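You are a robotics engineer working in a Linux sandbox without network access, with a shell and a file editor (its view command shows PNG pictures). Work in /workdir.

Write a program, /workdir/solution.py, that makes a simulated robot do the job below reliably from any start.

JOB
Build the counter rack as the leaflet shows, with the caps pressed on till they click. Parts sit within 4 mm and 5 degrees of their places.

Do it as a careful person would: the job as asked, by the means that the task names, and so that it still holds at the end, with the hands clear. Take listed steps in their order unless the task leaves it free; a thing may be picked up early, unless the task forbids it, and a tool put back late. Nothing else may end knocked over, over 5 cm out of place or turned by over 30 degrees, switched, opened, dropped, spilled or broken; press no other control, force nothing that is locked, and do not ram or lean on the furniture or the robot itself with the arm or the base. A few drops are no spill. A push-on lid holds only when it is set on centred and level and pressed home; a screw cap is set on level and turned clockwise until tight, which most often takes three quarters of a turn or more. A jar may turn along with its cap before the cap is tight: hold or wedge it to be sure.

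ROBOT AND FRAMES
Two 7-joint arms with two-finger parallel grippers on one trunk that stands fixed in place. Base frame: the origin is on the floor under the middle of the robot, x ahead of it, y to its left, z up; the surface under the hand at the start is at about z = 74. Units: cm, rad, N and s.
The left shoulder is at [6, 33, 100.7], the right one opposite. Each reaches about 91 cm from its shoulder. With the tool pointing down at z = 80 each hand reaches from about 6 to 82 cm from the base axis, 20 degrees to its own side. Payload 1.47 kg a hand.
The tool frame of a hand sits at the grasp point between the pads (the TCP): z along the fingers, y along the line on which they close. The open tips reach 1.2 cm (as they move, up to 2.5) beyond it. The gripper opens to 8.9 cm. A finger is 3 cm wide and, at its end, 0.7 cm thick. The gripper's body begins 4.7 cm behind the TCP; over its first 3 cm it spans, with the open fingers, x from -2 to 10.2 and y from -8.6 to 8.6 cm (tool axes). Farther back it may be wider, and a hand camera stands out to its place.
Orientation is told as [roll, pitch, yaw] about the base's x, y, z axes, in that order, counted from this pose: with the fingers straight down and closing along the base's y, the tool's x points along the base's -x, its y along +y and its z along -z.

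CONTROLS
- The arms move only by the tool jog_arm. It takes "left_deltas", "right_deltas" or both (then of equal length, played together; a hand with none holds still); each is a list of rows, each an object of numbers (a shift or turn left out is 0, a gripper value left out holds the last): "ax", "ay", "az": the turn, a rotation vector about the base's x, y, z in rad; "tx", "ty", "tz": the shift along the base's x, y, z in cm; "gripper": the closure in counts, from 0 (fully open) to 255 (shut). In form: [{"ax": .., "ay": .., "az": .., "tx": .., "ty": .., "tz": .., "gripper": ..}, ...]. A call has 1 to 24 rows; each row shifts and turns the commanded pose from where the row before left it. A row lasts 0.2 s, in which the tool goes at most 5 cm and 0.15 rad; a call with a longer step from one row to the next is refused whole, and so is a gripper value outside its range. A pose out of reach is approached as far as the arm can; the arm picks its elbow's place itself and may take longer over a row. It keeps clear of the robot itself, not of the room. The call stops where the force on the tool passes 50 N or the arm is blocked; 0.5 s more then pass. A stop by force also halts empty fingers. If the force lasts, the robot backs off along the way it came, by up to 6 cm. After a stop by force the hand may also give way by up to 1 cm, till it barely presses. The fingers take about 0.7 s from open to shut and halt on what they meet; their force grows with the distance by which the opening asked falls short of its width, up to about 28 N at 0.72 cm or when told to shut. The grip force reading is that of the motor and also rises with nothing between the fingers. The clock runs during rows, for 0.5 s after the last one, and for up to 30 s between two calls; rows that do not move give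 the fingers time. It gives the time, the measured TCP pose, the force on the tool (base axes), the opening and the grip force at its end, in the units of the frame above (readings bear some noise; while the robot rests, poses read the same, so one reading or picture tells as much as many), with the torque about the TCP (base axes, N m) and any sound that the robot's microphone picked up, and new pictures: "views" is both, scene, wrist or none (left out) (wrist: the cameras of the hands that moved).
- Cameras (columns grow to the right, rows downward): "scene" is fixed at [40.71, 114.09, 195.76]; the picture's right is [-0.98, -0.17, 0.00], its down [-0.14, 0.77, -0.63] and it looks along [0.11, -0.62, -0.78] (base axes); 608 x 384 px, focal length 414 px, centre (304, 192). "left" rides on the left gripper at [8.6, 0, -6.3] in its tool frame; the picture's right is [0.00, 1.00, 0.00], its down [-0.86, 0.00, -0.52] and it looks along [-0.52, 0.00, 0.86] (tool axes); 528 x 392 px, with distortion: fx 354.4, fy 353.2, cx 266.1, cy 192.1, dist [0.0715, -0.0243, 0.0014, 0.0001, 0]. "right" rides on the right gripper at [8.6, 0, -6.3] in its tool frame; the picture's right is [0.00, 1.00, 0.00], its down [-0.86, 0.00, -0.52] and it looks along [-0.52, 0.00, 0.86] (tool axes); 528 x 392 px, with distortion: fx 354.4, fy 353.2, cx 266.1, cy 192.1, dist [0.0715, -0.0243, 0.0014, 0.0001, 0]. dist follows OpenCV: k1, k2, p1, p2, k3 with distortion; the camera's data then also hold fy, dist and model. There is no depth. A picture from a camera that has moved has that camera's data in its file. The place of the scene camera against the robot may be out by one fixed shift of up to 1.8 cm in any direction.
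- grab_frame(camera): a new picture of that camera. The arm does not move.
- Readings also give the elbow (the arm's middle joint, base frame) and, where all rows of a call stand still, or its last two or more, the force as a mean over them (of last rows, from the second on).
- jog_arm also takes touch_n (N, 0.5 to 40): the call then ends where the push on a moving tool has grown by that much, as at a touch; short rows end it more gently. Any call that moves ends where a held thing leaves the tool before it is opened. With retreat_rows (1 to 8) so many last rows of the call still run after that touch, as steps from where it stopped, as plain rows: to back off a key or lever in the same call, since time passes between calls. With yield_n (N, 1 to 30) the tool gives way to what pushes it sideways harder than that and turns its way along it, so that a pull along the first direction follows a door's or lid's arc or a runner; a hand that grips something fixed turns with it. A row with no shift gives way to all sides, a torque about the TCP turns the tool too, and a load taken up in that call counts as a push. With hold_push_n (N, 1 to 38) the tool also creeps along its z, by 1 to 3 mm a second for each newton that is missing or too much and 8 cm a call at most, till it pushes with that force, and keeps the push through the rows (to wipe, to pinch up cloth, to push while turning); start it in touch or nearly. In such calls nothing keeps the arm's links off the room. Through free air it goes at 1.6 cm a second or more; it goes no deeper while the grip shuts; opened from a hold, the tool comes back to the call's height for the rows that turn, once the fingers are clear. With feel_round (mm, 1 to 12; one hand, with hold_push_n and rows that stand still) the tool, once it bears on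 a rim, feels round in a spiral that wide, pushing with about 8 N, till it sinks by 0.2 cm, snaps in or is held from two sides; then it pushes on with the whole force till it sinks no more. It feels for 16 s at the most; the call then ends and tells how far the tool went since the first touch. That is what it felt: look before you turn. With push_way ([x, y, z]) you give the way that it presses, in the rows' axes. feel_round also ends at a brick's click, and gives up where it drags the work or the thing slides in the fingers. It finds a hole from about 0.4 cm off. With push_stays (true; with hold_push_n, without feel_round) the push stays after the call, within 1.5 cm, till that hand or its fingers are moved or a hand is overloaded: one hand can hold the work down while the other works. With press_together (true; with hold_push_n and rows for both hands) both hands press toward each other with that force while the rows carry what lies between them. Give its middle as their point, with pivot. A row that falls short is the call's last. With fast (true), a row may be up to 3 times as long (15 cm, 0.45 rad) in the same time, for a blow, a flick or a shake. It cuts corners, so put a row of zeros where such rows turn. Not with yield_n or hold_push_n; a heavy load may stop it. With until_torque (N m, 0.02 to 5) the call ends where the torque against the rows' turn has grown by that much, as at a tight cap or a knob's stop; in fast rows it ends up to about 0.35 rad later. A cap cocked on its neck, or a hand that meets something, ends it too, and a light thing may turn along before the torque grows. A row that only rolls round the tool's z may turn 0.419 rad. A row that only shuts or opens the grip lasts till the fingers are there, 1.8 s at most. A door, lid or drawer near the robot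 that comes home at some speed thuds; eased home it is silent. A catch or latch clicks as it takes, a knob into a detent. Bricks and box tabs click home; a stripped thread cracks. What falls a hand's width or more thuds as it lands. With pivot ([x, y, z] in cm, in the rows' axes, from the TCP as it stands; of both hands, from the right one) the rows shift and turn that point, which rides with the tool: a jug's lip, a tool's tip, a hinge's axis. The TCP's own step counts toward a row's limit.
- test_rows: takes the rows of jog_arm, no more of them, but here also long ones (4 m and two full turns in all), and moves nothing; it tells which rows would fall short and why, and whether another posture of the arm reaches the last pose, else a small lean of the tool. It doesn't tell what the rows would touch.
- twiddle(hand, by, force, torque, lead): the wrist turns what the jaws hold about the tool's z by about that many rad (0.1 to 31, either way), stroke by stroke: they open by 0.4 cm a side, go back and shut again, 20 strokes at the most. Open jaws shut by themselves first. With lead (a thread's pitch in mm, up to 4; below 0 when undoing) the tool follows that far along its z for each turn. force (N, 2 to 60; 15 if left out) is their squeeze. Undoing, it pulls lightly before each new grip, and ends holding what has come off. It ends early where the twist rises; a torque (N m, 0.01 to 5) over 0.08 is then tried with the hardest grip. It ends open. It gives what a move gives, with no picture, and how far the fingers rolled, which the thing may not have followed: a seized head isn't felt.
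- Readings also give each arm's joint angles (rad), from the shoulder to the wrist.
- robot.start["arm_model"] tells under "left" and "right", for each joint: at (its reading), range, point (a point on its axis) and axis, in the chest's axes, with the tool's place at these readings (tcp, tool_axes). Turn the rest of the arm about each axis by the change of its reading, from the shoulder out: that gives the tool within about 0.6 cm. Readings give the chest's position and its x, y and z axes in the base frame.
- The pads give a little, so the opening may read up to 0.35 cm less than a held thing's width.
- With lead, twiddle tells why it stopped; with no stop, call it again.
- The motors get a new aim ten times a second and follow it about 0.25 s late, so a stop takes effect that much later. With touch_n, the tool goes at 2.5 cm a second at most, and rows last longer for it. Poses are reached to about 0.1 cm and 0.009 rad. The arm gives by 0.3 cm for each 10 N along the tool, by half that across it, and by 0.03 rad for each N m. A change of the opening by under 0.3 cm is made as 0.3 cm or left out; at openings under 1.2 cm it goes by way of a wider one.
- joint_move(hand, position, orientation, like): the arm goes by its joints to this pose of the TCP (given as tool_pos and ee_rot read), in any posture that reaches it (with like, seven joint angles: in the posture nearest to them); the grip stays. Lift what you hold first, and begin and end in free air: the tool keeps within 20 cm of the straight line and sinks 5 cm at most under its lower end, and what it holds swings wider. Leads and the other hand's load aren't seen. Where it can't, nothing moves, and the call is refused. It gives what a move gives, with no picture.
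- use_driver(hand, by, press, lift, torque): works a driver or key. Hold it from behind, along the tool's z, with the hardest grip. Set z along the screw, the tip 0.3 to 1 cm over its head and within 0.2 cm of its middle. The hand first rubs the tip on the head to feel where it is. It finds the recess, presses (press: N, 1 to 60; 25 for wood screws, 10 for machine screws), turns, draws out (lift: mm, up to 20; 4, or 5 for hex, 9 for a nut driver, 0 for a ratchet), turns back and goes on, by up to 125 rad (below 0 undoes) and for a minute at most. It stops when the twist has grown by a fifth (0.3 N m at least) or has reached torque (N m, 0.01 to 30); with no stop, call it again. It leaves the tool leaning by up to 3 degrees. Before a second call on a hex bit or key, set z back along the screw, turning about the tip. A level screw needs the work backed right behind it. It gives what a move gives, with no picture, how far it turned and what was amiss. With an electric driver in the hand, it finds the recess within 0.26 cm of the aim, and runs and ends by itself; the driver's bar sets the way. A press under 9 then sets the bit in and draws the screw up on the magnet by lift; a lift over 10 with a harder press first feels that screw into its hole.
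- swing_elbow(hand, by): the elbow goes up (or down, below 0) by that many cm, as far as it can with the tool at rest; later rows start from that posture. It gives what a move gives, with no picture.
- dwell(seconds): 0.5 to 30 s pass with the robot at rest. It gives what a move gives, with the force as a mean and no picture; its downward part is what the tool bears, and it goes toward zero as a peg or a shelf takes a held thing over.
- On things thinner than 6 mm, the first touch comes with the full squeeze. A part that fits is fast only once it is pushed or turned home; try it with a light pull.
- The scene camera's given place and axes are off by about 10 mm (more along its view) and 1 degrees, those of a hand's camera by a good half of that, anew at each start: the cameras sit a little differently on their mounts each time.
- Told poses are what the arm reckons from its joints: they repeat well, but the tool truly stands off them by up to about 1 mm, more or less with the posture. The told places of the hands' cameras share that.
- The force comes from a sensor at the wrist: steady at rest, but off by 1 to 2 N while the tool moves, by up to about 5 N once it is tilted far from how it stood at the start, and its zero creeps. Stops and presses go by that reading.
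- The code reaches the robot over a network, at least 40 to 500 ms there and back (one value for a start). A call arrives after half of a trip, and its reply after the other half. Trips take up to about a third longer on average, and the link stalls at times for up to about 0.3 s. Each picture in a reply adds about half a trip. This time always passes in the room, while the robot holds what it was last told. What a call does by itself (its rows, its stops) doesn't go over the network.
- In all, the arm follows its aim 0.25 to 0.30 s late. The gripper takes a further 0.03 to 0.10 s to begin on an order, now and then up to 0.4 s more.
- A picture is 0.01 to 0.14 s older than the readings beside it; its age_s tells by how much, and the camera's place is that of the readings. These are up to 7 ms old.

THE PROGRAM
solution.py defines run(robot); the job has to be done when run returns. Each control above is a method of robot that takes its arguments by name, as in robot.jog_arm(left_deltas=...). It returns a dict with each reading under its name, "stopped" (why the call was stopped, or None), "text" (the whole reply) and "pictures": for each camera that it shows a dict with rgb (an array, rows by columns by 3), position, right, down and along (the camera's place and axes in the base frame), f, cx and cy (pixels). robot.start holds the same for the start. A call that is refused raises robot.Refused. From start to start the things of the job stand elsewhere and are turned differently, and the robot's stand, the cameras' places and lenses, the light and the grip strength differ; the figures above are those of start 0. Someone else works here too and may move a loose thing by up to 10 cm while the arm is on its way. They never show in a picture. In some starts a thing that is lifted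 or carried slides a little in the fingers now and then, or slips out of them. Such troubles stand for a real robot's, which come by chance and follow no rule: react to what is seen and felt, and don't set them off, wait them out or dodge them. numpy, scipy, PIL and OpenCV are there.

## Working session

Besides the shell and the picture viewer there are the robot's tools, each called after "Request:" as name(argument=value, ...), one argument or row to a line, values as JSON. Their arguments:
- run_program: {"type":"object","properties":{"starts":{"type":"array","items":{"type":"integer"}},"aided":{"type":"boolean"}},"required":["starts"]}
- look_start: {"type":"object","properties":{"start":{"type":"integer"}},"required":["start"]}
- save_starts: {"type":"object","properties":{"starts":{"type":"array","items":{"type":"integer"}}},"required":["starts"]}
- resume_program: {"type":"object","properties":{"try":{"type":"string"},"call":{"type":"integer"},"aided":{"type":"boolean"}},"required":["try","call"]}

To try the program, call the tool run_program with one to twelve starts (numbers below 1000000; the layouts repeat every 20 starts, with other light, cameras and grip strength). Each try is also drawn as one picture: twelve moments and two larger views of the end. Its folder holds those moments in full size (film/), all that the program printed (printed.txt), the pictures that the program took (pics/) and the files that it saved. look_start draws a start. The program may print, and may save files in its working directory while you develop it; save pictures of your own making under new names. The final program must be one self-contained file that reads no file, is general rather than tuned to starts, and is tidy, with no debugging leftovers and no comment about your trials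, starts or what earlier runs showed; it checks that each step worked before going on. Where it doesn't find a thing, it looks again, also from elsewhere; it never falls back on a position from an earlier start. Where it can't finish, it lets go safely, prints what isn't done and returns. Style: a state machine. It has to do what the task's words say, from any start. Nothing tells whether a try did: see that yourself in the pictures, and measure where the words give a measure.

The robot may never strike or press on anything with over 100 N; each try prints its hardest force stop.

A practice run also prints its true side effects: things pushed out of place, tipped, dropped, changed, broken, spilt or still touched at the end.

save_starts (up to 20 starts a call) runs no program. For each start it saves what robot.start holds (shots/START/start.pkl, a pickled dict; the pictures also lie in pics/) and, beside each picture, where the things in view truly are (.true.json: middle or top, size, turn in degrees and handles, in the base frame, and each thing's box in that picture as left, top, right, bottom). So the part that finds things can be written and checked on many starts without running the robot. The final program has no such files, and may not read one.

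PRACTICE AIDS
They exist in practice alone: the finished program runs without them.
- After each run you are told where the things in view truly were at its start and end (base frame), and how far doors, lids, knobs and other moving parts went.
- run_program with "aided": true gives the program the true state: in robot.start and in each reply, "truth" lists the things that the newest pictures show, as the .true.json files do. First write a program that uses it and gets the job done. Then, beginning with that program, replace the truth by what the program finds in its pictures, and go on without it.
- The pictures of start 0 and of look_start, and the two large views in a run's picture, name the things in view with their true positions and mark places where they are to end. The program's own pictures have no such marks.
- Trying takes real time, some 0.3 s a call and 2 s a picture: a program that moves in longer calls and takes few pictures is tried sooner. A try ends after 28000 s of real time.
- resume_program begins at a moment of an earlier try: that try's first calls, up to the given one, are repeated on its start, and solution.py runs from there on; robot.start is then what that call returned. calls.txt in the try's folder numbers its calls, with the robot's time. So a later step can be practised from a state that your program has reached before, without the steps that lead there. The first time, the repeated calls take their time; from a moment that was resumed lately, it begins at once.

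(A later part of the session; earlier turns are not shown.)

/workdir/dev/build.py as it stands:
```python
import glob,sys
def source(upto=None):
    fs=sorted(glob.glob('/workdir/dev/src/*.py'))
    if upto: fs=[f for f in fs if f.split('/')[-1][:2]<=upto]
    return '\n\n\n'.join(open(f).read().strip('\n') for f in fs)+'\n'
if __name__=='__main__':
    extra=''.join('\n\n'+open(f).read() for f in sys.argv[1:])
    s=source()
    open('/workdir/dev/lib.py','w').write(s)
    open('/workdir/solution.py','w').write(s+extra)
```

```bash
cd /workdir; cat dev/src/66_routes.py dev/src/45_fit.py
```

```text
# --------------------------------------------------------------------------------------
# Choosing arms and grasps
# --------------------------------------------------------------------------------------

LEAST_GAP, HOVER, LIFT = 0.22, 8.0, 4.5
HANDOVER_COST, SET_DOWN_COST = 4.0, 25.0


def sweep(paths, anchor):
    """The poses along the paths, at most 3 cm apart, beginning with the anchor."""
    yield paths[:, anchor]
    for a, b in itertools.pairwise(paths.swapaxes(0, 1)):
        shift = b[:, :3, 3] - a[:, :3, 3]
        count = math.ceil(norm(shift).max() / 3.0)
        for k in range(count):
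            yield shifted(a, shift * k / count)
    yield paths[:, -1]


def judge(arm, space, paths, widths, anchor):
    """Cost and first posture for each path of the hand, with fingers set for things of these widths."""
    kinematics = arm.kinematics
    wrists = backed(paths[:, anchor], -kinematics.wrist_in_tool[2])[:, :3, 3]
    reach = kinematics.upper + kinematics.fore + norm(kinematics.wrist_in_tool[:2])
    gaps = np.where(norm(wrists - kinematics.shoulder) < reach, FAR, -FAR)
    for width in np.unique(widths[gaps > 0]):
        hand, group = hand_solid(width, width + FINGER_ROOM), np.nonzero((widths == width) & (gaps > 0))[0]
        for tools in sweep(paths[group], anchor):
            alive = gaps[group] > LEAST_GAP
            apart = np.where(table_gaps(tools[alive], hand) > LEAST_GAP, FAR, -FAR)
            apart[apart > 0] = body_gaps(tools[alive][apart > 0], hand, space.things)
            gaps[group[alive]] = np.minimum(gaps[group[alive]], apart)
    costs, joints = reach_along(space, paths, hand_solid(4.0), arm.joints, gaps > LEAST_GAP, anchor)
    return Reach(costs + 1.5 * (1 - ramp(gaps, LEAST_GAP, 1.5)), joints)


def picking(arm, space, part, tools, widths):
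    """Cost and first posture for taking the part with each grasp; space does not hold the part."""
    at = part.frame @ tools
    lifted = body_gaps(np.array([raised(part.frame, h) for h in (0.0, 1.5, 3.0, LIFT)]), solid(pose(), part.shape.hull), space.things)
    blocked = np.inf if lifted.min() < min(0.0, lifted[0]) - 0.3 else 0.0
    costs, joints = judge(arm, space, np.stack([backed(at, HOVER), at, raised(at, LIFT)], 1), widths, 1)
    return Reach(costs + blocked, joints)


def least_drops(space, place, goals, tools, widths):
    """How far over its seat the part has to be let go, for the fingers to keep off what is below."""
    gaps, seated = np.zeros((len(place.drops), len(tools))), goals @ tools
    for (k, drop), width in itertools.product(enumerate(place.drops if len(place.drops) > 1 else ()), np.unique(widths)):
        gaps[k, widths == width] = space.hand_gaps(raised(seated[widths == width], drop), hand_solid(width, width + FINGER_ROOM))
    return np.array(place.drops)[np.argmax(gaps >= np.minimum(LEAST_GAP + 0.1, gaps[-1] - 0.02), 0)]


def way_out(place, seated):
    """The hand's poses after it has let go."""
    back = backed(seated, place.draw_back)
    return [back, shifted(back, np.maximum(place.rise_to - back[..., 2:3, 3], 0.0) * Z)]


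def placing(arm, space, place, goals, tools, widths):
    """Cost and first posture for bringing the part to each goal with the grasp that goes with it."""
    ways = np.array([[step.frame for step in place.way_in(goal)] for goal in goals.reshape(-1, 4, 4)]) @ tools[:, None]
    drops = least_drops(space, place, goals, tools, widths)
    seated = shifted(goals @ tools, drops[:, None] * Z)
    paths = np.concatenate([ways, np.stack([seated, *way_out(place, seated)], 1)], 1)
    costs, joints = judge(arm, space, paths, widths, ways.shape[1])
    return Reach(costs + 1.5 * drops, joints)


def passed_on(crowded, costs):
    """For each giver's grasp, the cost of going on by way of each taker's grasp."""
    return HANDOVER_COST + crowded + costs.astype(np.float32)


def onward_costs(cell, place, without=()):
    """For each arm and grasp, the cost of getting from there into the place, by up to two handovers."""
    shape, grasps = place.shape, grasps_of(place.shape)
    direct = {}
    for arm in cell.arms:
        square, costs = ~grasps.askew, np.full(len(grasps.tools), np.inf)
        costs[square] = placing(arm, cell.space(arm, without, postures=()), place, place.goal(),
                                grasps.tools[square], grasps.widths[square]).costs
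        direct[arm] = costs[twins_of(shape)].min(0)
    onward = direct
    for _ in range(2 if shape in (UPRIGHT, BEAM) else 0):
        onward = {arm: np.minimum(direct[arm], passed_on(crowding_of(shape), taking_costs(shape, onward[arm.other])).min(1))
                  for arm in cell.arms}
    return onward


def taking_costs(shape, onward):
    grasps = grasps_of(shape)
    return np.where(grasps.askew, np.inf, grasps.costs + onward)


def set_down_costs(shape):
    """Cost of going on by way of the table; it is least for grasps from the part's upper side."""
    return SET_DOWN_COST + 2.0 * (1 + grasps_of(shape).tools[:, 2, 2]) * (shape is not UPRIGHT)


Pick = namedtuple("Pick", "cost arm part tool width joints")


def best_pick(cell, part, onward=None, without=(), extra=(), unrest=0.0):
    """The cheapest way to take up a part, counting what has to follow."""
    grasps, picks = grasps_of(part.shape), []
    usable = ~grasps.askew | (part.frame[2, 2] > 0.99)
    for arm in cell.arms:
        costs, joints = np.full(len(usable), np.inf), np.zeros((len(usable), 7))
        space = cell.space(arm, [part, *without], extra, postures=())
        costs[usable], joints[usable] = picking(arm, space, part, grasps.tools[usable], grasps.widths[usable])
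        costs += grasps.costs + np.minimum(set_down_costs(part.shape), onward[arm] if onward else np.inf)
        best = np.argmin(costs + unrest * cell.random.random(len(costs)))
        picks.append(Pick(costs[best], arm, part, grasps.tools[best], grasps.widths[best], joints[best]))
    return min(picks, key=lambda pick: pick.cost)


def obstructions(cell, part, others):
    """Those of the other parts that have to go before this one can be taken up."""
    if not np.isfinite(best_pick(cell, part, None, others).cost):
        return []
    for other in sorted(others, key=lambda other: -norm(other.centre - part.centre)):
        fewer = [each for each in others if each is not other]
        if np.isfinite(best_pick(cell, part, None, fewer).cost):
            others = fewer
    return others


def plan_meeting(giver, tool, width):
    """Postures in which the giver shows its load and the other hand hovers before this grasp on it."""
    cell, taker, part = giver.cell, giver.other, giver.load
    own = inverse(giver.grip)
    rotations = Rotation.random(2500, cell.random).as_matrix()
    across = unit(rotations @ (backed(own, 24.0) - backed(tool, 24.0))[:3, 3]) * giver.side
    forward = rotations @ (own[:3, 2] + tool[:3, 2])
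    rotations = rotations[(across[:, 1] > 0.6) & (forward[:, 0] > -0.3) & (forward[:, 2] < 0.5)]
    centres = cell.random.uniform((42, -14, 88), (58, 14, 114), (len(rotations), 3))
    frames = pose(centres - rotations @ part.shape.middle, rotations)
    spaces = [cell.space(arm, [part], postures=()) for arm in (giver, taker)]
    frames = frames[spaces[0].hand_gaps(frames, solid(pose(), part.shape.hull)) > 3.0]
    if not len(frames):
        return None
    paths = (np.stack([frames @ own, backed(frames @ own, HOVER)], 1), np.stack([backed(frames @ tool, HOVER), frames @ tool], 1))
    giving = judge(giver, spaces[0], paths[0], np.full(len(frames), giver.opening + 2.0), 0)
    taking = judge(taker, spaces[1], paths[1], np.full(len(frames), width + 2.0), 1)
    costs = giving.costs + taking.costs + 0.04 * (frames[:, :3, :3] @ part.shape.middle + frames[:, :3, 3])[:, 2]
    for k in np.argsort(costs)[:min(20, np.isfinite(costs).sum())]:
        giver_ends, taker_ends = (np.vstack([reach.joints[k], arm.kinematics.follow(reach.joints[k], path[k, 1:], 4)[0]])
                                  for arm, reach, path in zip((giver, taker), (giving, taking), paths))
        if cell.space(taker, [part], postures=giver_ends).gaps(taker_ends, hand_solid(width + 2.0)).min() > 0.8:
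            return giving.joints[k], taking.joints[k]
    return None


Plan = namedtuple("Plan", "cost joints symmetry drop")


def plan_placing(arm, places):
    """For each of these places of one kind, the best way to put the load there with the grip as it is."""
    place, symmetry = places[0], np.array(arm.load.shape.symmetry)
    space = arm.cell.space(arm, postures=())
    goals = np.repeat([place.goal() for place in places], len(symmetry), 0)
    tools = np.tile(symmetry @ inverse(arm.grip), (len(places), 1, 1))
    widths = np.full(len(tools), arm.opening)
    reach, drops = placing(arm, space, place, goals, tools, widths), least_drops(space, place, goals, tools, widths)
    best = reach.costs.reshape(len(places), -1).argmin(1)
    return [Plan(reach.costs[k], reach.joints[k], symmetry[choice], drops[k])
            for choice, k in zip(best, best + len(symmetry) * np.arange(len(places)))]


Handover = namedtuple("Handover", "cost tool width postures")


def plan_handover(giver, onward, limit, unrest):
    """The best handover that costs less than the limit, or None."""
    shape, grasps = giver.load.shape, grasps_of(giver.load.shape)
    costs = passed_on(crowding(inverse(giver.grip)[None], grasps.tools)[0], taking_costs(shape, onward[giver.other]))
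    costs = costs + unrest * giver.cell.random.random(len(costs))
    for k in np.argsort(costs)[:12]:
        postures = costs[k] < limit and plan_meeting(giver, grasps.tools[k], grasps.widths[k])
        if postures:
            return Handover(costs[k], grasps.tools[k], grasps.widths[k], postures)
    return None


RESTS = {UPRIGHT: [np.eye(3), *quarter_turns((X, [1, 3]), (Y, [3]))], BEAM: [np.eye(3), *quarter_turns((X, [1, 3, 2]))],
         DECK: [np.eye(3)], CAP: [np.eye(3), *quarter_turns((X, [1, 2]))]}


def plan_set_down(arm, rack, onward):
    """A free spot for the load, from which it is easily taken up again once the rack stands there."""
    cell, shape, options = arm.cell, arm.load.shape, []
    things = cell.space(arm, extra=rack, postures=()).things
    for number, rest in enumerate(RESTS[shape]):
        places = cell.random.uniform((36, -54, 0, -math.pi), (62, 54, 0, math.pi), (1500, 4))
        frames = pose(places[:, :3], turn(np.outer(places[:, 3], Z))) @ shape.resting(pose(-rest @ shape.middle, rest), TABLE)
        gaps = body_gaps(frames, solid(pose(), grown(shape.hull, 1.5)), things)
        inland = (frames[:, 0, :3] @ shape.corners.T).min(1) + frames[:, 0, 3] > 34
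        chosen = np.argsort(-gaps - cell.random.random(len(gaps)))
        chosen = chosen[inland[chosen] & (gaps[chosen] > 0)][:80]
        if not len(chosen):
            continue
        spots = [Spot(shape, frame) for frame in frames[chosen]]
        plans = plan_placing(arm, spots)
        costs = np.array([plan.cost for plan in plans]) + 0.5 * (FAR - gaps[chosen])
        for k in np.argsort(costs)[:min(3, np.isfinite(costs).sum())]:
            again = best_pick(cell, Part(shape, spots[k].rest), onward, [arm.load], rack).cost
            options.append((costs[k] + again + (3.0 if number and not onward else 0.0), spots[k], plans[k]))
    cost, spot, plan = min(options, key=lambda option: option[0], default=(np.inf, None, None))
    if not np.isfinite(cost):
        raise Setback(f"there is no spot to set the {shape.name} down")
    return spot, plan
# --------------------------------------------------------------------------------------
# Fitting a part's edges to pictures
# --------------------------------------------------------------------------------------

Trace = namedtuple("Trace", "index points slopes offsets weights outline")
Fit = namedtuple("Fit", "frame support count")

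COLOUR_AXES = np.array([[0.33, 0.34, 0.33], [-1.0, 2.0, -1.0], [-0.6, 0.0, 0.6]], np.float32).T
PROFILE_STEP, SAMPLE_PIXELS = 0.5, 5.0
CANDIDATES = 4


def visible_edges(lens, shape, frame, blockers):
    """The edge samples that a camera sees: their numbers, places and outward ways, and which are on the outline."""
    points = apply(frame, shape.points)
    rays = lens.frame[:3, 3] - points
    index = np.nonzero(shape.spacing * lens.focal[0] > SAMPLE_PIXELS * norm(rays))[0]
    points, normals, rays, printed = points[index], shape.normals[index] @ frame[:3, :3].T, unit(rays[index]), shape.printed[index]
    facing = dot(normals, rays[:, None])
    facing[printed] = facing[printed, :1] - 0.15
    seen = (facing.max(1) > 0.1) & lens.holds(lens.project(points), 4)
    index, points, normals, rays, facing = (column[seen] for column in (index, points, normals, rays, facing))
    corner = normals.sum(1)
    free = lens.unblocked(points + 0.03 * corner, [(frame, shape.boxes), *blockers])
    outline = facing.min(1) < 0.0
    outward = unit(cross(cross(normals[:, 0], normals[:, 1]), rays))
    outward *= np.where(dot(outward, np.where(shape.printed[index, None], normals[:, 1], corner)) < 0, -1, 1)[:, None]
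    bulge = np.where(outline[:, None], outward, corner / math.sqrt(2))
    points = points + shape.bevel * (bulge - corner)
    back, eye, tested = inverse(frame), lens.frame[:3, 3], free & outline
    outline[tested] = ~pierces(apply(back, eye), apply(back, 3 * (points + 0.1 * outward)[tested] - 2 * eye), shape.boxes)
    return index[free], points[free], outward[free], outline[free]


def trace(view, shape, frame, blockers, reach):
    """Looks across each visible edge of the model for edges in the picture, up to reach pixels off."""
    index, points, outward, outline = visible_edges(view, shape, frame, blockers)
    if not len(index):
        return None
    pixels = view.project(points)
    gradients = (view.project(points[:, None] + 0.01 * np.eye(3)) - pixels[:, None]) / 0.01
    along = unit(np.einsum("ni,nij->nj", shape.tangents[index] @ frame[:3, :3].T, gradients))
    across = along[:, ::-1] * (1, -1)
    slopes = np.einsum("nij,nj->ni", gradients, across)
    sign = np.where(dot(slopes, outward) < 0, -1, 1)[:, None]
    across, slopes = across * sign, slopes * sign

    steps = np.arange(-reach - 2, reach + 2.01, PROFILE_STEP)
    line = pixels[:, None] + steps[:, None] * across[:, None]
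    profile = sum(sample(view.rgb, line + shift * along[:, None]) for shift in (-1.6, -0.5, 0.5, 1.6)) / 4 @ COLOUR_AXES
    profile[..., 1:] = cv2.blur(np.ascontiguousarray(profile[..., 1:]), (3, 1)) * 0.6
    change = norm(profile[:, 4:] + profile[:, 3:-1] - profile[:, 1:-3] - profile[:, :-4])
    level = profile[:, 2:-2, 0] + 25
    before, peak, after = change[:, :-2], change[:, 1:-1], change[:, 2:]
    contrast = np.where((peak > before) & (peak >= after) & view.holds(line[:, 3:-3], 1), peak / level[:, 1:-1], 0)
    best = np.argsort(-contrast, 1)[:, :CANDIDATES]
    before, peak, after, contrast = (np.take_along_axis(v, best, 1) for v in (before, peak, after, contrast))
    offsets = steps[3:-3][best] + PROFILE_STEP * np.clip((after - before) / (4 * peak - 2 * (before + after) + 1e-6), -1, 1)

    own = view.classes[shape.colour]
    inner, outer = (sample(own, pixels[:, None] + (offsets + side)[..., None] * across[:, None]) for side in (-1.6, 1.8))
    likeness = np.where(outline[:, None], (0.15 + 0.85 * inner) * (1 - 0.35 * outer), 0.08 + 0.62 * inner * outer)
    brightening = np.take_along_axis(profile[:, 5:-1, 0] - profile[:, 1:-5, 0], best, 1) > 0
    likeness = np.where(shape.printed[index, None], brightening * ramp(contrast, 0.1, 0.3), likeness)
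    weights = contrast ** 2 / (contrast ** 2 + 0.11 ** 2) * likeness
    return Trace(index, points, slopes, offsets, weights, outline)


def motion_slopes(found, centre):
    """Pixels of edge shift for each unit of shift of the part and of turn about the centre."""
    return np.hstack([found.slopes, cross(found.points - centre, found.slopes)])


def associate(offsets, weights, predicted, blur):
    """Soft choice among the picture's edges: for each sample its weight, aim and degree of match."""
    match = weights * np.exp(-0.5 * ((offsets - predicted[..., None]) / blur) ** 2)
    total = match.sum(-1)
    return total / (total + 0.12), (match * offsets).sum(-1) / (total + 1e-12), match.max(-1)


def moved(frame, step, centre):
    return shifted(turned(frame, step[3:], centre), step[:3])


def on_table(shift, spin):
    """The ways in which a thing that rests on a level surface can be off."""
    return np.diag([shift, shift, 0, 0, 0, spin])[:, [0, 1, 5]]


def any_way(shift, spin):
    return np.diag([shift] * 3 + [spin] * 3)


def fit_pose(views, shape, frame, freedom, blockers=(), reaches=(8, 3), centre=None, starts=24):
    """Moves the model onto the pictures' edges.

    The columns of freedom are the ways in which the pose may be off, each as long as is to be
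    expected. The result tells how well the edges match and how many of them are in sight.
    """
    centre = apply(frame, shape.middle) if centre is None else centre
    random = np.random.default_rng(0)
    size = freedom.shape[1]
    state, result = np.zeros(size), Fit(frame, 0.0, 0)
    for number, reach in enumerate(reaches):
        now = moved(frame, freedom @ state, centre)
        found = [t for t in (trace(view, shape, now, blockers, reach) for view in views) if t]
        if sum(len(t.index) for t in found) < 8:
            return Fit(now, 0.0, 0)
        slopes = np.vstack([motion_slopes(t, centre + (freedom @ state)[:3]) for t in found]) @ freedom
        offsets, weights = np.vstack([t.offsets for t in found]), np.vstack([t.weights for t in found])
        telling = np.concatenate([np.where(t.outline | shape.printed[t.index], 1.0, 0.2) for t in found])
        products = (slopes[:, :, None] * slopes[:, None]).reshape(len(slopes), -1)
        steps = random.normal(size=(starts if number == 0 else max(1, starts // 4), size))
        steps *= np.minimum(1, 0.5 * reach / (np.abs(steps @ slopes.T).mean(1, keepdims=True) + 1e-9))
        steps[0] = 0
        for blur in np.geomspace(max(0.3 * reach, 0.9), 0.7, 9 if reach > 3 else 5):
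            share, aim, _ = associate(offsets, weights, steps @ slopes.T, blur)
            share /= (1.5 * blur) ** 2
            information = (share @ products).reshape(-1, size, size) + np.eye(size)
            steps = np.linalg.solve(information, ((share * aim) @ slopes - state)[..., None])[..., 0]
        match = associate(offsets, weights, steps @ slopes.T, 0.8)[2]
        best = np.argmax(match.sum(1) - 0.4 * dot(steps + state, steps + state))
        state = state + steps[best]
        result = Fit(moved(frame, freedom @ state, centre), match[best] @ telling / telling.sum(), telling.sum())
    return result


Unknown = namedtuple("Unknown", "parts freedom centre")


def adjust(views, unknowns, scenery, reaches, wobble=0.05, mounting=0.0):
    """Refines the poses of several parts together with the pictures' own small errors.

    Each unknown moves its parts as one. With mounting above zero, the cameras' mountings are refined too.
    """
    cameras = list(dict.fromkeys(view.camera for view in views))
    freedoms = ([any_way(mounting, 0.024 * mounting)] * len(cameras) + [any_way(wobble, 0.024 * wobble)] * len(views)
                + [unknown.freedom for unknown in unknowns])
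    ends = np.cumsum([freedom.shape[1] for freedom in freedoms])
    columns = np.split(np.arange(ends[-1]), ends[:-1])
    first_view, first_unknown = len(cameras), len(cameras) + len(views)
    parts = list(dict.fromkeys(part for unknown in unknowns for part in unknown.parts))
    everything = list(dict.fromkeys([*parts, *scenery]))
    state = np.zeros(ends[-1])
    for reach in reaches:
        blocks = []
        for (number, view), part in itertools.product(enumerate(views, first_view), parts):
            found = trace(view, part.shape, part.frame, [other.blocker for other in everything if other is not part], reach)
            if found:
                eye = -motion_slopes(found, view.frame[:3, 3]) @ np.kron(np.eye(2), view.frame[:3, :3])
                motions = {cameras.index(view.camera): eye, number: eye}
                motions.update((k, motion_slopes(found, unknown.centre))
                               for k, unknown in enumerate(unknowns, first_unknown) if part in unknown.parts)
                blocks.append((np.concatenate([columns[k] for k in motions]),
                               np.hstack([motion @ freedoms[k] for k, motion in motions.items()]), found))
        step = np.zeros_like(state)
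        for blur in np.geomspace(max(0.4 * reach, 0.9), 0.7, 7):
            information, pull = np.eye(len(state)), -state
            for used, slopes, found in blocks:
                share, aim, _ = associate(found.offsets, found.weights, slopes @ step[used], blur)
                weighted = slopes.T * share / (1.5 * blur) ** 2
                information[np.ix_(used, used)] += weighted @ slopes
                pull[used] += weighted @ aim
            step = np.linalg.solve(information, pull)
        state = state + step
        changes = [freedom @ step[used] for freedom, used in zip(freedoms, columns)]
        for owner, change in zip([*cameras, *views], changes):
            owner.error = owner.error @ pose(change[:3], turn(change[3:]))
        for unknown, change in zip(unknowns, changes[first_unknown:]):
            for part in unknown.parts:
                part.frame = moved(part.frame, change, unknown.centre)


def calibrate(views, parts, scenery, reaches):
    """Refines the cameras' mountings on parts that rest on the table."""
    adjust(views, [Unknown([part], on_table(1.0, 0.1), part.centre) for part in parts], scenery, reaches, mounting=0.5)
```

```bash
cd /workdir; cat dev/src/40_camera.py dev/src/52_detect.py; cat tmp/l4 tmp/l3.py tmp/l2.py
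```

```text
# --------------------------------------------------------------------------------------
# Pictures
# --------------------------------------------------------------------------------------

def ramp(value, low, high):
    return np.clip((value - low) / (high - low), 0, 1)


def sample(image, pixels):
    """Bilinear look-up at pixel places given as rows by columns by 2."""
    return cv2.remap(image, np.asarray(pixels, np.float32), None, cv2.INTER_LINEAR, borderMode=cv2.BORDER_REPLICATE)


class Camera:
    """What has been learnt about one hand camera: its mounting error and how it shows the table."""

    def __init__(self):
        self.error = pose()
        self.table_tone = np.array([0.14, 0.0, 4.9])

    def classify(self, rgb):
        """For each pixel, how much it looks blue, dark, wooden, light, and light with a cool tint."""
        logs = np.log(cv2.GaussianBlur(rgb.astype(np.float32), (0, 0), 0.7) + 8)
        red, green, blue = cv2.split(logs)
        tone = cv2.merge([green - (red + blue) / 2, (blue - red) / 2, (red + green + blue) / 3])
        coarse = cv2.blur(tone, (5, 5))[::4, ::4].reshape(-1, 3)
        table = coarse[(coarse[:, 0] > 0.085) & (np.abs(coarse[:, 1]) < 0.16) & (coarse[:, 2] > 3.9)]
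        if len(table) > 0.04 * len(coarse):
            self.table_tone = np.array([*np.median(table[:, :2], 0), np.percentile(table[:, 2], 55)])
        greenness, blueness, brightness = cv2.split(tone - self.table_tone.astype(np.float32))
        blue, wood = ramp(blueness, 0.12, 0.24), ramp(-blueness, 0.12, 0.22)
        green = (1 - blue - wood) * ramp(greenness / self.table_tone[0], -0.6, -0.3) * ramp(brightness, -1.0, -0.75)
        plain = 1 - blue - wood - green
        dark, light = plain * ramp(-brightness, 0.17, 0.37), plain * ramp(brightness, -0.52, -0.32)
        glare = ramp(rgb.max(-1), 243, 253)
        cool = light * ((1 - glare) * ramp(cv2.GaussianBlur(blueness, (0, 0), 1.1), -0.018, 0.0) + 0.5 * glare)
        return [layer.astype(np.float32) for layer in (blue, dark, wood, light, cool)]


def pierces(start, ends, boxes):
    """Whether the lines from one start to the ends pass through any of the boxes."""
    rays = ends - start
    rays = np.where(np.abs(rays) < 1e-9, 1e-9, rays)[:, None]
    a, b = (boxes[:, :, 0] - start) / rays, (boxes[:, :, 1] - start) / rays
    enter, leave = np.minimum(a, b).max(2), np.maximum(a, b).min(2)
    return ((enter < leave) & (enter < 1) & (leave > 0)).any(1)


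class Lens:
    """The geometry of a picture: where it was taken and how points project into it."""

    def __init__(self, told, focal, centre, distortion, size, camera, blockers=()):
        self.told, self.focal, self.centre, self.distortion, self.size = told, focal, centre, distortion, size
        self.camera, self.blockers, self.error = camera, list(blockers), pose()

    @property
    def frame(self):
        return self.told @ self.camera.error @ self.error

    def project(self, points):
        """Pixel places of points; points behind or far beside the camera land outside the picture."""
        local = apply(inverse(self.frame), points)
        depth = np.maximum(local[..., 2], 0.5)
        x, y = np.clip(local[..., 0] / depth, -3, 3), np.clip(local[..., 1] / depth, -3, 3)
        k1, k2, p1, p2, k3 = self.distortion
        r2 = np.minimum(x * x + y * y, 1.2)
        gain = 1 + r2 * (k1 + r2 * (k2 + r2 * k3))
        pixels = np.stack([x * gain + 2 * p1 * x * y + p2 * (r2 + 2 * x * x),
                           y * gain + 2 * p2 * x * y + p1 * (r2 + 2 * y * y)], -1) * self.focal + self.centre
        return np.where(local[..., 2:] > 0.5, pixels, -5000.0)

    def holds(self, pixels, margin=2):
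        return ((pixels > margin) & (pixels < self.size - 1 - margin)).all(-1)

    def unblocked(self, points, blockers=()):
        """Whether each point is in plain sight; a blocker is a frame with boxes in it."""
        eye = self.frame[:3, 3]
        free = np.ones(len(points), bool)
        if not len(points):
            return free
        middle = points.mean(0)
        ray, spread = middle - eye, norm(points - middle).max()
        for frame, boxes in [*self.blockers, *blockers]:
            low, high = boxes[:, :, 0].min(0), boxes[:, :, 1].max(0)
            offset = apply(frame, (low + high) / 2) - eye
            if norm(offset - np.clip(offset @ ray / (ray @ ray), 0, 1) * ray) < spread + norm(high - low) / 2:
                back = inverse(frame)
                free[free] = ~pierces(apply(back, eye), apply(back, points[free]), boxes)
        return free


class View(Lens):
    """A picture with its colour classes."""

    def __init__(self, picture, camera, blockers=()):
        axes = np.stack([picture["right"], picture["down"], picture["along"]], 1)
        self.rgb = np.ascontiguousarray(np.asarray(picture["rgb"])[..., :3], np.float32)
        super().__init__(pose(picture["position"], Rotation.from_matrix(axes).as_matrix()),
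                         np.array([picture["f"], picture.get("fy", picture["f"])]),
                         np.array([picture["cx"], picture["cy"]]) - 0.5,
                         np.array(picture.get("dist", np.zeros(5)), float),
                         np.array(self.rgb.shape[1::-1]), camera, blockers)
        self.classes = camera.classify(self.rgb)

    def cover(self, blockers):
        """Which pixels the boxes cover."""
        mask = np.zeros(self.rgb.shape[:2], np.uint8)
        for frame, boxes in blockers:
            for pixels in self.project(apply(frame, box_corners(boxes))):
                if pixels.min() > -4000:
                    cv2.fillConvexPoly(mask, cv2.convexHull(pixels.astype(np.int32)), 1)
        return mask
# --------------------------------------------------------------------------------------
# Finding the parts in a set of pictures
# --------------------------------------------------------------------------------------

WHOLE_TABLE = np.array([(26.0, 100.0), (-82.0, 82.0)])
GOOD_SUPPORT, NEW_SUPPORT = 0.32, 0.4


class Chart:
    """The pictures laid over one another on level planes: what lies in a plane agrees in all."""

    SCALE, BORDER = 3, 72

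    def __init__(self, views, tall=()):
        self.views, self.origin, self.layers = views, WHOLE_TABLE[:, 0], {}
        self.cells = (np.diff(WHOLE_TABLE)[:, 0] // 2).astype(int) + 1
        self.size = self.cells * 2 * self.SCALE
        self.sources = []
        for view in views:
            clear = 1 - cv2.dilate(view.cover([*view.blockers, *(part.blocker for part in tall)]), np.ones((5, 5)))
            clear[[0, -1]] = clear[:, [0, -1]] = 0
            tones = cv2.GaussianBlur(view.rgb @ COLOUR_AXES, (0, 0), 0.8)
            self.sources.append((cv2.merge([*cv2.split(tones), clear.astype(np.float32)]), cv2.merge(view.classes[:COOL])))

    def place(self, cell):
        return self.origin + (np.asarray(cell) + 0.5) / self.SCALE

    def layer(self, height):
        """Maps of the colour classes, and of the edges by the cosine and sine of twice their way."""
        if height not in self.layers:
            axes = [start + 2 * np.arange(-1, count + 1) + 1 for start, count in zip(self.origin, self.cells)]
            grid, rim = np.stack(np.meshgrid(*axes, [height], indexing="ij"), -1)[:, :, 0], 2 * self.SCALE
            total, weight = np.zeros((*self.size, 6), np.float32), np.zeros((*self.size, 1), np.float32)
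            for view, (tones, classes) in zip(self.views, self.sources):
                pixels = cv2.resize(view.project(grid).astype(np.float32), None, fx=rim, fy=rim)[rim:-rim, rim:-rim]
                flat = sample(tones, pixels)
                clear = cv2.erode(np.ascontiguousarray(flat[..., 3]), np.ones((3, 3)))[..., None]
                gx, gy = (cv2.Sobel(flat, -1, k, 1 - k)[..., :3] / (4 * flat[..., :1] + 100) for k in (0, 1))
                xx, yy, xy = dot(gx, gx), dot(gy, gy), dot(gx, gy)
                edges = cv2.merge([xx - yy, 2 * xy]) / (xx + yy + 0.07 ** 2)[..., None]
                total[..., :4] += sample(classes, pixels) * clear
                total[..., 4:] += edges * clear
                weight += clear
            maps = (total / (weight + 0.2)).transpose(2, 0, 1)
            self.layers[height] = np.pad(maps, ((0, 0), (self.BORDER,) * 2, (self.BORDER,) * 2))
        return self.layers[height]

    def probes(self, shape, rest):
        """Where to look for the shape's colour, for other colours and for its level edges."""
        coarse = np.isinf(shape.spacing) & ~shape.printed
        points, normals = apply(rest, shape.points[coarse]), shape.normals[coarse] @ rest[:3, :3].T
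        upper = normals[..., 2].min(1) > -0.9
        points, normals = points[upper], normals[upper]
        outward = unit((normals * (np.abs(normals[..., 2:]) < 0.9) * (1, 1, 0)).sum(1))
        outer = ~shape.contains(apply(inverse(rest), points + 1.2 * outward - 0.2 * Z)) & (dot(outward, points - rest[:3, 3]) > 0)
        chosen = np.random.default_rng(0).permutation(np.nonzero(outer)[0])[:40]
        points, outward, level = points[chosen], outward[chosen], normals[chosen, :, 2].max(1) > 0.9
        low = np.round(points[:, 2] * 2) / 2
        heights = np.where(points[:, 2] < TABLE + 7, low, 3 * np.round(points[:, 2] / 3))
        return points, outward, level, heights

    def guesses(self, shape, rest):
        """Scores and frames for the shape, lying as in rest but shifted and turned on the level."""
        points, outward, level, heights = self.probes(shape, rest)
        layers, colour = [self.layer(height) for height in heights], min(shape.colour, LIGHT)
        period = math.pi if shape is BAR else 2 * math.pi / len(shape.symmetry)
        step = np.clip(0.55 / norm(points[:, :2]).max(), 3 * DEG, 15 * DEG)
        best, best_yaw = np.zeros(self.size, np.float32), np.zeros(self.size, np.float32)
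        for yaw in np.arange(0, period, step):
            rotation, score = turn(yaw * Z), np.zeros(self.size, np.float32)
            for point, way, edge, maps in zip(points @ rotation.T, outward @ rotation.T, level, layers):
                terms = [(colour, -0.5, 1.0), (colour, 1.1, -0.6)]
                if edge:
                    terms += [(4, 0.0, way[0] ** 2 - way[1] ** 2), (5, 0.0, 2 * way[0] * way[1])]
                for channel, offset, weight in terms:
                    x, y = (self.BORDER + round(self.SCALE * (point[k] + offset * way[k])) for k in (0, 1))
                    cv2.scaleAdd(maps[channel, x:x + self.size[0], y:y + self.size[1]], weight / len(points), score, score)
            best_yaw[score > best] = yaw
            np.maximum(best, score, out=best)
        peaks = np.argwhere((best >= cv2.dilate(best, np.ones((7, 7)))) & (best > 0.45))
        return [(best[x, y], pose((*self.place((x, y)), 0), turn(best_yaw[x, y] * Z)) @ rest) for x, y in peaks]


def overlaps(shape, frame, parts, depth=0.5):
    """Whether the shape would reach into the table or into a part; a thing may stand in the holder."""
    others = merged([solid(part.frame, part.shape.hull if part.shape is LEAFLET else part.shape.boxes)
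                     for part in parts if part.shape is not HOLDER])
    body = solid(pose(), shape.hull if shape is LEAFLET else shape.boxes)
    return min(body_gaps(frame[None], body, others)[0], table_gaps(frame[None], body)[0]) < -depth


def levelled(shape, frame):
    """The frame, turned about the shape's middle until its steepest axis is upright."""
    steepest = frame[:3, np.argmax(np.abs(frame[2, :3]))]
    lean = cross(steepest * np.sign(steepest[2]), Z)
    return turned(frame, unit(lean) * math.asin(min(1, norm(lean))), apply(frame, shape.middle))


def settled(views, shape, fit, blockers):
    """The fit, or one that rests squarely on the table if that suits the pictures as well."""
    rest = shape.resting(levelled(shape, fit.frame), TABLE)
    if norm(apply(rest, shape.corners) - apply(fit.frame, shape.corners)).max() > 1.5:
        return fit
    resting = fit_pose(views, shape, rest, on_table(0.5, 0.05), blockers, (5, 2))
    sunk = apply(fit.frame, shape.corners)[:, 2].min() < TABLE + 0.3
    return resting if resting.support > (0.8 if sunk else 0.97) * fit.support else fit


def evidence(fit):
    return (fit.support - 0.25) * math.sqrt(fit.count)


def best_fit(views, shape, frames, freedom, blockers, reaches=(7, 3, 2), centre=None, trust=1.0):
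    """The best of the fits that begin at each of the frames; the first one's evidence counts trust times."""
    if len(frames) > 3:
        fits = [fit_pose(views, shape, frame, freedom, blockers, reaches[:1], centre) for frame in frames[1:]]
        frames = [frames[0], *(fit.frame for fit in sorted(fits, key=evidence)[-3:])]
    first, *others = (fit_pose(views, shape, frame, freedom, blockers, reaches, centre) for frame in frames)
    return max([first, *(fit for fit in others if evidence(fit) > trust * evidence(first))], key=evidence)


def turned_over(shape, frame):
    """The frame, and those in which the shape lies in the same spot with another side up."""
    bottom = apply(frame, shape.corners)[:, 2].min()
    return [shape.resting(frame @ alike, bottom) for alike in shape.alike]


def right_way_up(views, shape, frame, blockers):
    """A cap has the same outline upside down, but its top is even and its hollow is not."""
    if shape is not CAP:
        return frame
    grid, votes = np.array(list(itertools.product(np.linspace(-1.05, 1.05, 7), repeat=2))), 0.0
    for view in views:
        facing = unit(view.frame[:3, 3] - apply(frame, CAP.middle)) @ frame[:3, 2]
        points = apply(frame, np.column_stack([grid, np.full(len(grid), CAP_HEIGHT * (facing > 0))]))
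        pixels = view.project(points)
        if abs(facing) > 0.4 and view.holds(pixels).all() and view.unblocked(points, blockers).all():
            darkest, brightest = np.percentile(sample(cv2.blur(view.rgb, (3, 3)), pixels[None]).sum(-1), (10, 90))
            votes += facing * (2 * ramp(brightest / (darkest + 1), 1.1, 1.3) - 1) / norm(points[0] - view.frame[:3, 3])
    return frame @ pose(CAP_HEIGHT * Z, turn(math.pi * X)) if votes > 0 else frame


def usual_guesses(chart, shape):
    """Frames at which the shape may stand on the table as it was laid out, each with its variants."""
    rest = shape.resting(pose(rotation=LEAFLET_LEAN if shape is LEAFLET else np.eye(3)), TABLE)
    spins = pose(rotation=turn(np.outer(np.arange(0, 360, 30 if shape is UPRIGHT else 360) * DEG, Z)))
    return [(score, frame @ spins) for score, frame in chart.guesses(shape, rest)]


def fallen_guesses(chart, shape, heights):
    """Frames at which the shape may have come to lie, on any side and on top of other things."""
    template, rotation = (BAR, turn(X * math.pi / 2)) if shape is UPRIGHT else (shape, np.eye(3))
    rest = pose(-rotation @ shape.middle, rotation)
    return [(score, turned_over(shape, frame)) for height in heights
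            for score, frame in chart.guesses(template, template.resting(rest, height))]


def is_double(views, shape, frame, parts):
    """Whether the pictures show a known part of the same kind where the shape would be."""
    twins = [(part.frame, grown(shape.hull, 0.5)) for part in parts if part.shape is shape]
    axis = np.argmax(np.diff(shape.bounds))
    points = apply(frame, shape.middle + np.outer(np.linspace(-0.4, 0.4, 5), np.diff(shape.bounds)[axis] * np.eye(3)[axis]))
    hits = [~view.unblocked(1.3 * points - 0.3 * view.frame[:3, 3], twins) & view.unblocked(points)
            for view in views if view.holds(view.project(points)).all()]
    return bool(hits) and np.mean(hits) > 0.7


def examine(views, shape, frames, freedom, others):
    """The best fit from these frames; one that does not agree with the other parts has no support."""
    blockers = [part.blocker for part in others]
    fit = fit_pose(views, shape, frames[0], freedom, blockers, (7,))
    if fit.support > 0.5 * GOOD_SUPPORT:
        fit = best_fit(views, shape, frames, freedom, blockers)
    if fit.support > 0.8 * GOOD_SUPPORT:
        fit = best_fit(views, shape, turned_over(shape, fit.frame), freedom, blockers, (5, 3, 2), trust=1.02)
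        fit = settled(views, shape, fit, blockers)
        if evidence(fit) < 1.6 or overlaps(shape, fit.frame, others) or is_double(views, shape, fit.frame, others):
            return fit._replace(support=0.8 * GOOD_SUPPORT)
    return fit


def confirm(views, shape, guesses, known, freedom, least):
    """Fits the likeliest guesses and yields the parts that the pictures bear out, till too many have failed."""
    others, patience = list(known), 2.0
    for _, frames in sorted(guesses, key=lambda guess: -guess[0]):
        frames = [frame for frame in frames if not overlaps(shape, frame, others, 0.9)]
        if frames and not is_double(views, shape, frames[0], others):
            fit = examine(views, shape, frames, freedom, others)
            if fit.support > least:
                others.append(Part(shape, right_way_up(views, shape, fit.frame, [other.blocker for other in others])))
                yield others[-1]
            elif (patience := patience - 0.04 - fit.support) < 0:
                return


def find(chart, shape, wanted, known, hints=(), shelves=()):
    """Up to so many parts of the shape besides the known ones; hints are frames at which one may be."""
    found = []

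    def search(guesses, freedom, least):
        found.extend(itertools.islice(confirm(chart.views, shape, guesses, [*known, *found], freedom, least), wanted - len(found)))

    search([(0, [frame]) for frame in hints], any_way(0.8, 0.08), NEW_SUPPORT)
    if len(found) < wanted:
        search(usual_guesses(chart, shape), np.diag([0.6, 0.6, 0.3, 0.004, 0.004, 0.15]), GOOD_SUPPORT)
    if len(found) < wanted and len(shape.alike) > 1:
        search(fallen_guesses(chart, shape, [*TABLE + np.arange(4.0), *shelves]), any_way(0.7, 0.08), NEW_SUPPORT)
    return found
#!/bin/bash
cd /workdir; export OMP_NUM_THREADS=1 OPENBLAS_NUM_THREADS=1
python3 tmp/l3.py $1 0 "$2" & python3 tmp/l3.py $1 1 "$2"; wait; python3 tmp/l2.py | sed -e 's/  */ /g'
# cached replay set of in-hand sightings
import sys,re,pickle,time,glob,os; sys.path.insert(0,'/workdir/dev')
from common import *
import lib as L
np.set_printoptions(precision=2,suppress=True,linewidth=200)
NAMES={"rack upright":L.UPRIGHT,"rack beam":L.BEAM,"rack deck":L.DECK,"upright cap":L.CAP}
def cases(runs,shape):
    for run in runs:
        log=open(f'runs/{run}/log.txt').read()
        ns=sorted(int(os.path.basename(f)[:-4]) for f in glob.glob(f'runs/{run}/rec/*.pkl'))
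        pairs=[[int(x) for x in m.split(',')] for m in re.findall(r' load \[([\d, ]+)\]',log)]
        for m in re.findall(r'\[(\d+) \d+s\] !! \w+ the \w+ is not to be seen in',log):
            k=ns.index(int(m)); pairs.append(ns[k-1:k+1])
        for p in sorted(pairs):
            d=pickle.load(open(f'runs/{run}/rec/{p[-1]}.pkl','rb'))
            if any(a['load'] is not None and d['parts'][a['load']][0]==shape for a in d['arms'].values()): yield run,p
def setup(run,p):
    cams={}; R=[Rec(run,n,cams) for n in p]; views=[r.view for r in R]
    j=job_at(run,p[-1]); arm=j.carrier
    L.sight_rack(j.cell,views,())
    T=[t for r in R for t in r.truth or [] if NAMES.get(t['name']) is arm.load.shape]
    t0=min(T,key=lambda t:L.norm(arm.load.centre-t['centre'])) if T else None
    return j,arm,views,t0
fits=[]; bf=L.best_fit
def spy(*a,**k): fits.append(bf(*a,**k)); return fits[-1]
L.best_fit=spy
if __name__=='__main__':
    shape,half=sys.argv[1],int(sys.argv[2]); exec(sys.argv[3] if len(sys.argv)>3 else '')
    out=[]
    for run,p in list(cases(sorted(x[5:] for x in glob.glob('runs/013_*')),shape))[half::2]:
        j,arm,views,t0=setup(run,p); part=arm.load; t=time.time()
        if not t0: continue
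        try: L.sight_load(arm,views); ok=1
        except L.Setback: ok=0; part.frame=fits[-1].frame
        cen=L.apply(part.frame,part.shape.bounds.mean(1)); tilt=np.degrees(np.arccos(np.clip(part.frame[2,2],-1,1)))
        out.append((run,p,shape,ok,fits[-1].support,fits[-1].count,cen-t0['centre'],tilt,t0['tilt'],time.time()-t))
    pickle.dump(out,open(f'tmp/l1_{"ab"[half]}.pkl','wb'))
import pickle,numpy as np
D=pickle.load(open('tmp/l1_a.pkl','rb'))+pickle.load(open('tmp/l1_b.pkl','rb'))
np.set_printoptions(precision=2,suppress=True,linewidth=200)
for nm in ('upright','beam','deck','cap'):
    A=[d for d in D if d[2]==nm]; q=[0,5,50,95,100]
    if not A: continue
    print(nm,len(A),'sup',np.percentile([d[4] for d in A],q),'err',np.percentile([np.linalg.norm(d[6]) for d in A],q),'cpu',np.percentile([d[9] for d in A],q))
    for d in A:
        if not d[3] or np.linalg.norm(d[6])>0.45 or abs(d[7]-d[8])>2.2: print('   ',d[0][4:],d[1],d[3],'%.2f %d'%d[4:6],d[6],'%.1f'%d[7],d[8])
```

```bash
cd /workdir; sed -i 's/_wrap("is_seen")/_wrap("refit")/' dev/log.py; grep -n "is_seen\|sight_rack" dev/*.py dev/src/*.py; cat dev/log.py; python3 dev/build.py; tmp/l4 deck "L.COLOUR_AXES[:,2]*=2.2"
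```

```text
dev/lib.py:2104:def sight_rack(cell, views, wanted):
dev/lib.py:2132:        if bearers and (gone := sight_rack(cell, views, [cell.rack[0], *bearers])):
dev/lib.py:2603:        sight_rack(cell, views, ())
dev/lib.py:2605:            if place.misfit(place.part.frame, place.goal()) > SEATED or not is_seen(cell, place.part, views):
dev/log.py:70:_wrap("is_seen", after=lambda m, r, cell, part, views: r or _log("  unseen", part.shape.name, part.centre, _nums(views)))
dev/mock.py:32:L.is_seen=lambda *a: True
dev/mock.py:46:for n in ('sight_loose','sight_rack','sight_load','sight_seated'): setattr(L,n,lambda *a,**k: 0)
dev/src/70_sight.py:204:def sight_rack(cell, views, wanted):
dev/src/70_sight.py:232:        if bearers and (gone := sight_rack(cell, views, [cell.rack[0], *bearers])):
dev/src/80_machine.py:237:        sight_rack(cell, views, ())
dev/src/80_machine.py:239:            if place.misfit(place.part.frame, place.goal()) > SEATED or not is_seen(cell, place.part, views):
# ---- development logging (not part of the final program)
import pickle as _pk, time as _tm, functools as _ft, os as _os
np.set_printoptions(precision=2, suppress=True, linewidth=200)
_LOG = None
_NOW = {"t": 0.0, "n": 0}
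def _log(*a):
    global _LOG
    _LOG = _LOG or open("log.txt", "w")
    print(f"[{_NOW['n']} {_NOW['t']:.0f}s]", *a, file=_LOG, flush=True)
_call = Cell.call
def _logged_call(self, control, **kw):
    real = self.robot
    class Spy:
        Refused = real.Refused
        def __getattr__(s, name):
            def f(**k):
                try: r = getattr(real, name)(**k)
                except real.Refused as e:
                    _log("    REFUSED", name, str(e)[:90]); raise
                _NOW["n"] += 1
                _NOW["t"] = r.get("t", _NOW["t"]); _NOW["last"] = r
                if name == "grab_frame": _NOW["pic"] = r
                else:
                    h = k.get("hand") or ("left" if "left_deltas" in k else "right")
                    rows = k.get(h + "_deltas", [])
                    tot = np.array([sum(x.get(q, 0) for x in rows) for q in ROW_KEYS])
                    extra = [l for l in r["text"].split("\n") if not l.startswith(("left_", "right_", "chest", "t:", "stopped")) and "joints allow" not in l]
                    what = "G%d" % rows[0]["gripper"] if rows and "gripper" in rows[0] else "push%g" % k["hold_push_n"] if "hold_push_n" in k else tot if rows else ""
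                    _log("   ", "jog" if rows else "move", h[0].upper(), what, "->", np.array(r[h + "_tool_pos"]), "F", np.array(r[h + "_contact_force"]), "op", r[h + "_opening"], "STOP " + str(r["stopped"])[:(28 if "changed by" in str(r["stopped"]) else 300)] if r["stopped"] else "", "|".join(extra)[:400])
                return r
            return f
    self.robot = Spy()
    try: return _call(self, control, **kw)
    finally: self.robot = real
Cell.call = _logged_call
def _beliefs(cell):
    return dict(parts=[(q.shape.name, q.frame, q.done) for q in cell.parts],
                arms={a.name: dict(tool=a.tool, opening=a.opening, joints=a.joints, grip=a.grip, load=cell.parts.index(a.load) if a.load else None,
                                   pinch=a.pinch, way_back=a.way_back, error=a.camera.error, tone=a.camera.table_tone) for a in cell.arms})
_look = Arm.look
def _logged_look(self):
    v = _look(self)
    r = _NOW["pic"]; p = dict(r["pictures"][self.name])
    _os.makedirs("rec", exist_ok=True)
    v.number = _NOW["n"]
    _pk.dump(dict(h=self.name, pic=p, blockers=v.blockers, truth=r.get("truth"), error=self.camera.error, tone=self.camera.table_tone, **_beliefs(self.cell)), open(f"rec/{_NOW['n']}.pkl", "wb"))
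    _NOW.setdefault("truths", []).append(r.get("truth") or []); del _NOW["truths"][:-3]
    return v
Arm.look = _logged_look
_NAMES = {"rack upright": UPRIGHT, "rack beam": BEAM, "rack deck": DECK, "upright cap": CAP, "rack plinth": PLINTH}
def _err(part):
    T = [t for ts in _NOW.get("truths", [])[::-1] for t in ts if _NAMES.get(t["name"]) is part.shape]
    if not T: return ""
    c = apply(part.frame, part.shape.bounds.mean(1))
    t = min(T, key=lambda t: round(norm(c - t["centre"]) / 1.5))
    return f"err {c - t['centre']} tilt {math.acos(min(1, abs(part.frame[2, 2]))) / DEG:.1f}/{t['tilt']}"
def _delta(a, b):
    s, w = difference(a, b); return f"{s} {(w / DEG).round(1)}"
def _wrap(name, before=None, after=None):
    f = globals()[name]
    @_ft.wraps(f)
    def g(*a, **k):
        memo = before(*a, **k) if before else None
        r = f(*a, **k)
        if after: after(memo, r, *a, **k)
        return r
    globals()[name] = g
def _nums(views): return [v.number for v in views]
_wrap("best_fit", after=lambda m, r, *a, **k: _NOW.update(fit=r))
_wrap("is_seen", after=lambda m, r, cell, part, views: r or _log("  unseen", part.shape.name, part.centre, _nums(views)))
_wrap("sight_loose", lambda arm, part: part.frame, lambda m, r, arm, part: _log("  loose", part.shape.name, _delta(m, part.frame), "sup %.2f n %d" % _NOW["fit"][1:3], _err(part)))
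_wrap("sight_load", lambda arm, v: arm.load.frame, lambda m, r, arm, v: _log("  load", _nums(v), _delta(m, arm.load.frame), "sup %.2f n %d" % _NOW["fit"][1:3]))
_wrap("sight_work", lambda arm, *a: arm.load.frame, lambda m, r, arm, pts, bearers=(), *a: _log("  work", _delta(m, arm.load.frame), _err(arm.load), *[_err(b) for b in bearers[:1]]))
_wrap("sight_seated", after=lambda m, r, cell, place, views: _log("  seated", _nums(views), _delta(place.goal(), place.part.frame), "misfit %.2f" % r, _err(place.part)))
_wrap("take_up", lambda p: _log("  pick", p.arm.name, p.part.shape.name, p.part.centre, "cost %.1f" % p.cost, "at", p.tool[:3, 3], "z", p.tool[:3, 2], "y", p.tool[:3, 1], p.width))
_wrap("hand_over", lambda g, tool, w, q: _log("  handover from", g.name, "at", tool[:3, 3], "z", tool[:3, 2], "y", tool[:3, 1]))
_wrap("put_in", lambda arm, place, plan, **k: _log("  put", arm.name, place.name, place.goal()[:3, 3], "cost %.1f drop %.1f" % (plan.cost, plan.drop), "z", (place.goal() @ plan.symmetry @ inverse(arm.grip))[:3, 2]))
_wrap("take_stock", lambda cell, *a: list(cell.parts), lambda m, r, cell, views, *a: _log("  stock", _nums(views)[::len(views) - 1], *[f"{p.shape.name[0]}{p.centre.round(1)}{'' if p.frame[2, 2] > .99 else p.frame[2, :3].round(1)}" for p in cell.parts if p not in m]))
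for _c in (Placing, Plugging, SettingDown):
    def _mk(f):
        def g(self):
            h = self.height; r = f(self); _log("  settle", bool(r), "height %.2f -> %.2f" % (h, self.height), "to end", _delta(self.part.frame, self.end)); return r
        return g
    _c.settle = _mk(_c.settle)
for _s in State:
    if _s is not State.END:
        def _mk(f, nm):
            def g(self):
                _log(nm, "cpu %.0f" % _tm.process_time()); _NOW["job"] = self
                _os.makedirs("snap", exist_ok=True)
                if not _os.path.exists(f"snap/{_NOW['n']}.pkl"):
                    _pk.dump(dict(places=[self.cell.parts.index(p.part) if p.part else None for p in self.places], lost=[(q.shape.name, q.frame, self.cell.parts.index(q) if q in self.cell.parts else None) for q in self.lost],
                                  unsure=self.unsure, clearing=self.clearing, **_beliefs(self.cell)), open(f"snap/{_NOW['n']}.pkl", "wb"))
                try: return f(self)
                except (Setback, Lost) as e:
                    _log("!!", nm, e, "sup %.2f n %d" % tuple(_NOW.get("fit", [0, 0, 0])[1:3])); raise
            return g
        setattr(Job, _s.name.lower(), _mk(getattr(Job, _s.name.lower()), _s.name))
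deck 95 sup [0.21 0.3 0.39 0.52 0.57] err [0.03 0.07 0.2 1.21 1.68] cpu [1.34 1.92 2.7 3.71 3.94]
 start0 [251] 1 0.50 134 [ 0.37 0.6 -0.13] 2.0 2
 start12 [423, 426] 0 0.31 243 [-0.04 -0.91 1.41] 6.3 4
 start12 [438, 441] 0 0.30 193 [ 0.17 0.09 -0.04] 0.1 1
 start12 [510, 512] 1 0.34 229 [0.21 0.58 0.02] 1.4 1
 start12 [520, 523] 0 0.21 191 [ 0.41 0.39 -0.11] 0.3 0
 start12 [536, 539] 0 0.31 281 [-0.26 -0.51 1.09] 7.6 0
 start9 [499, 503] 1 0.34 300 [-0.19 -0.16 1.49] 8.6 3
 start12 [261, 264] 1 0.37 312 [0.12 0.24 1.17] 7.2 2
 start12 [414, 418] 0 0.30 173 [ 0.06 0.22 -0.01] 4.5 4
 start12 [432, 435] 1 0.34 170 [0.38 0.17 1.36] 7.6 4
 start12 [474, 477] 0 0.31 250 [ 0.3 0.39 -0.03] 1.5 1
 start12 [525, 531] 0 0.30 212 [ 0.38 0.38 -0.05] 0.2 0
 start12 [545, 547] 0 0.31 234 [ 0.08 0.1 -0.1 ] 0.3 0
 start12 [573, 577] 0 0.32 177 [-0.28 0.3 -1.3 ] 9.6 1
 start18 [732, 735] 0 0.26 179 [ 0.1 0.2 -0.04] 1.4 2
 start2 [486, 489] 0 0.30 214 [ 0.12 0.09 -0.04] 0.1 0
 start9 [243, 247] 0 0.31 226 [-0.09 0.09 -0. ] 0.5 0
```

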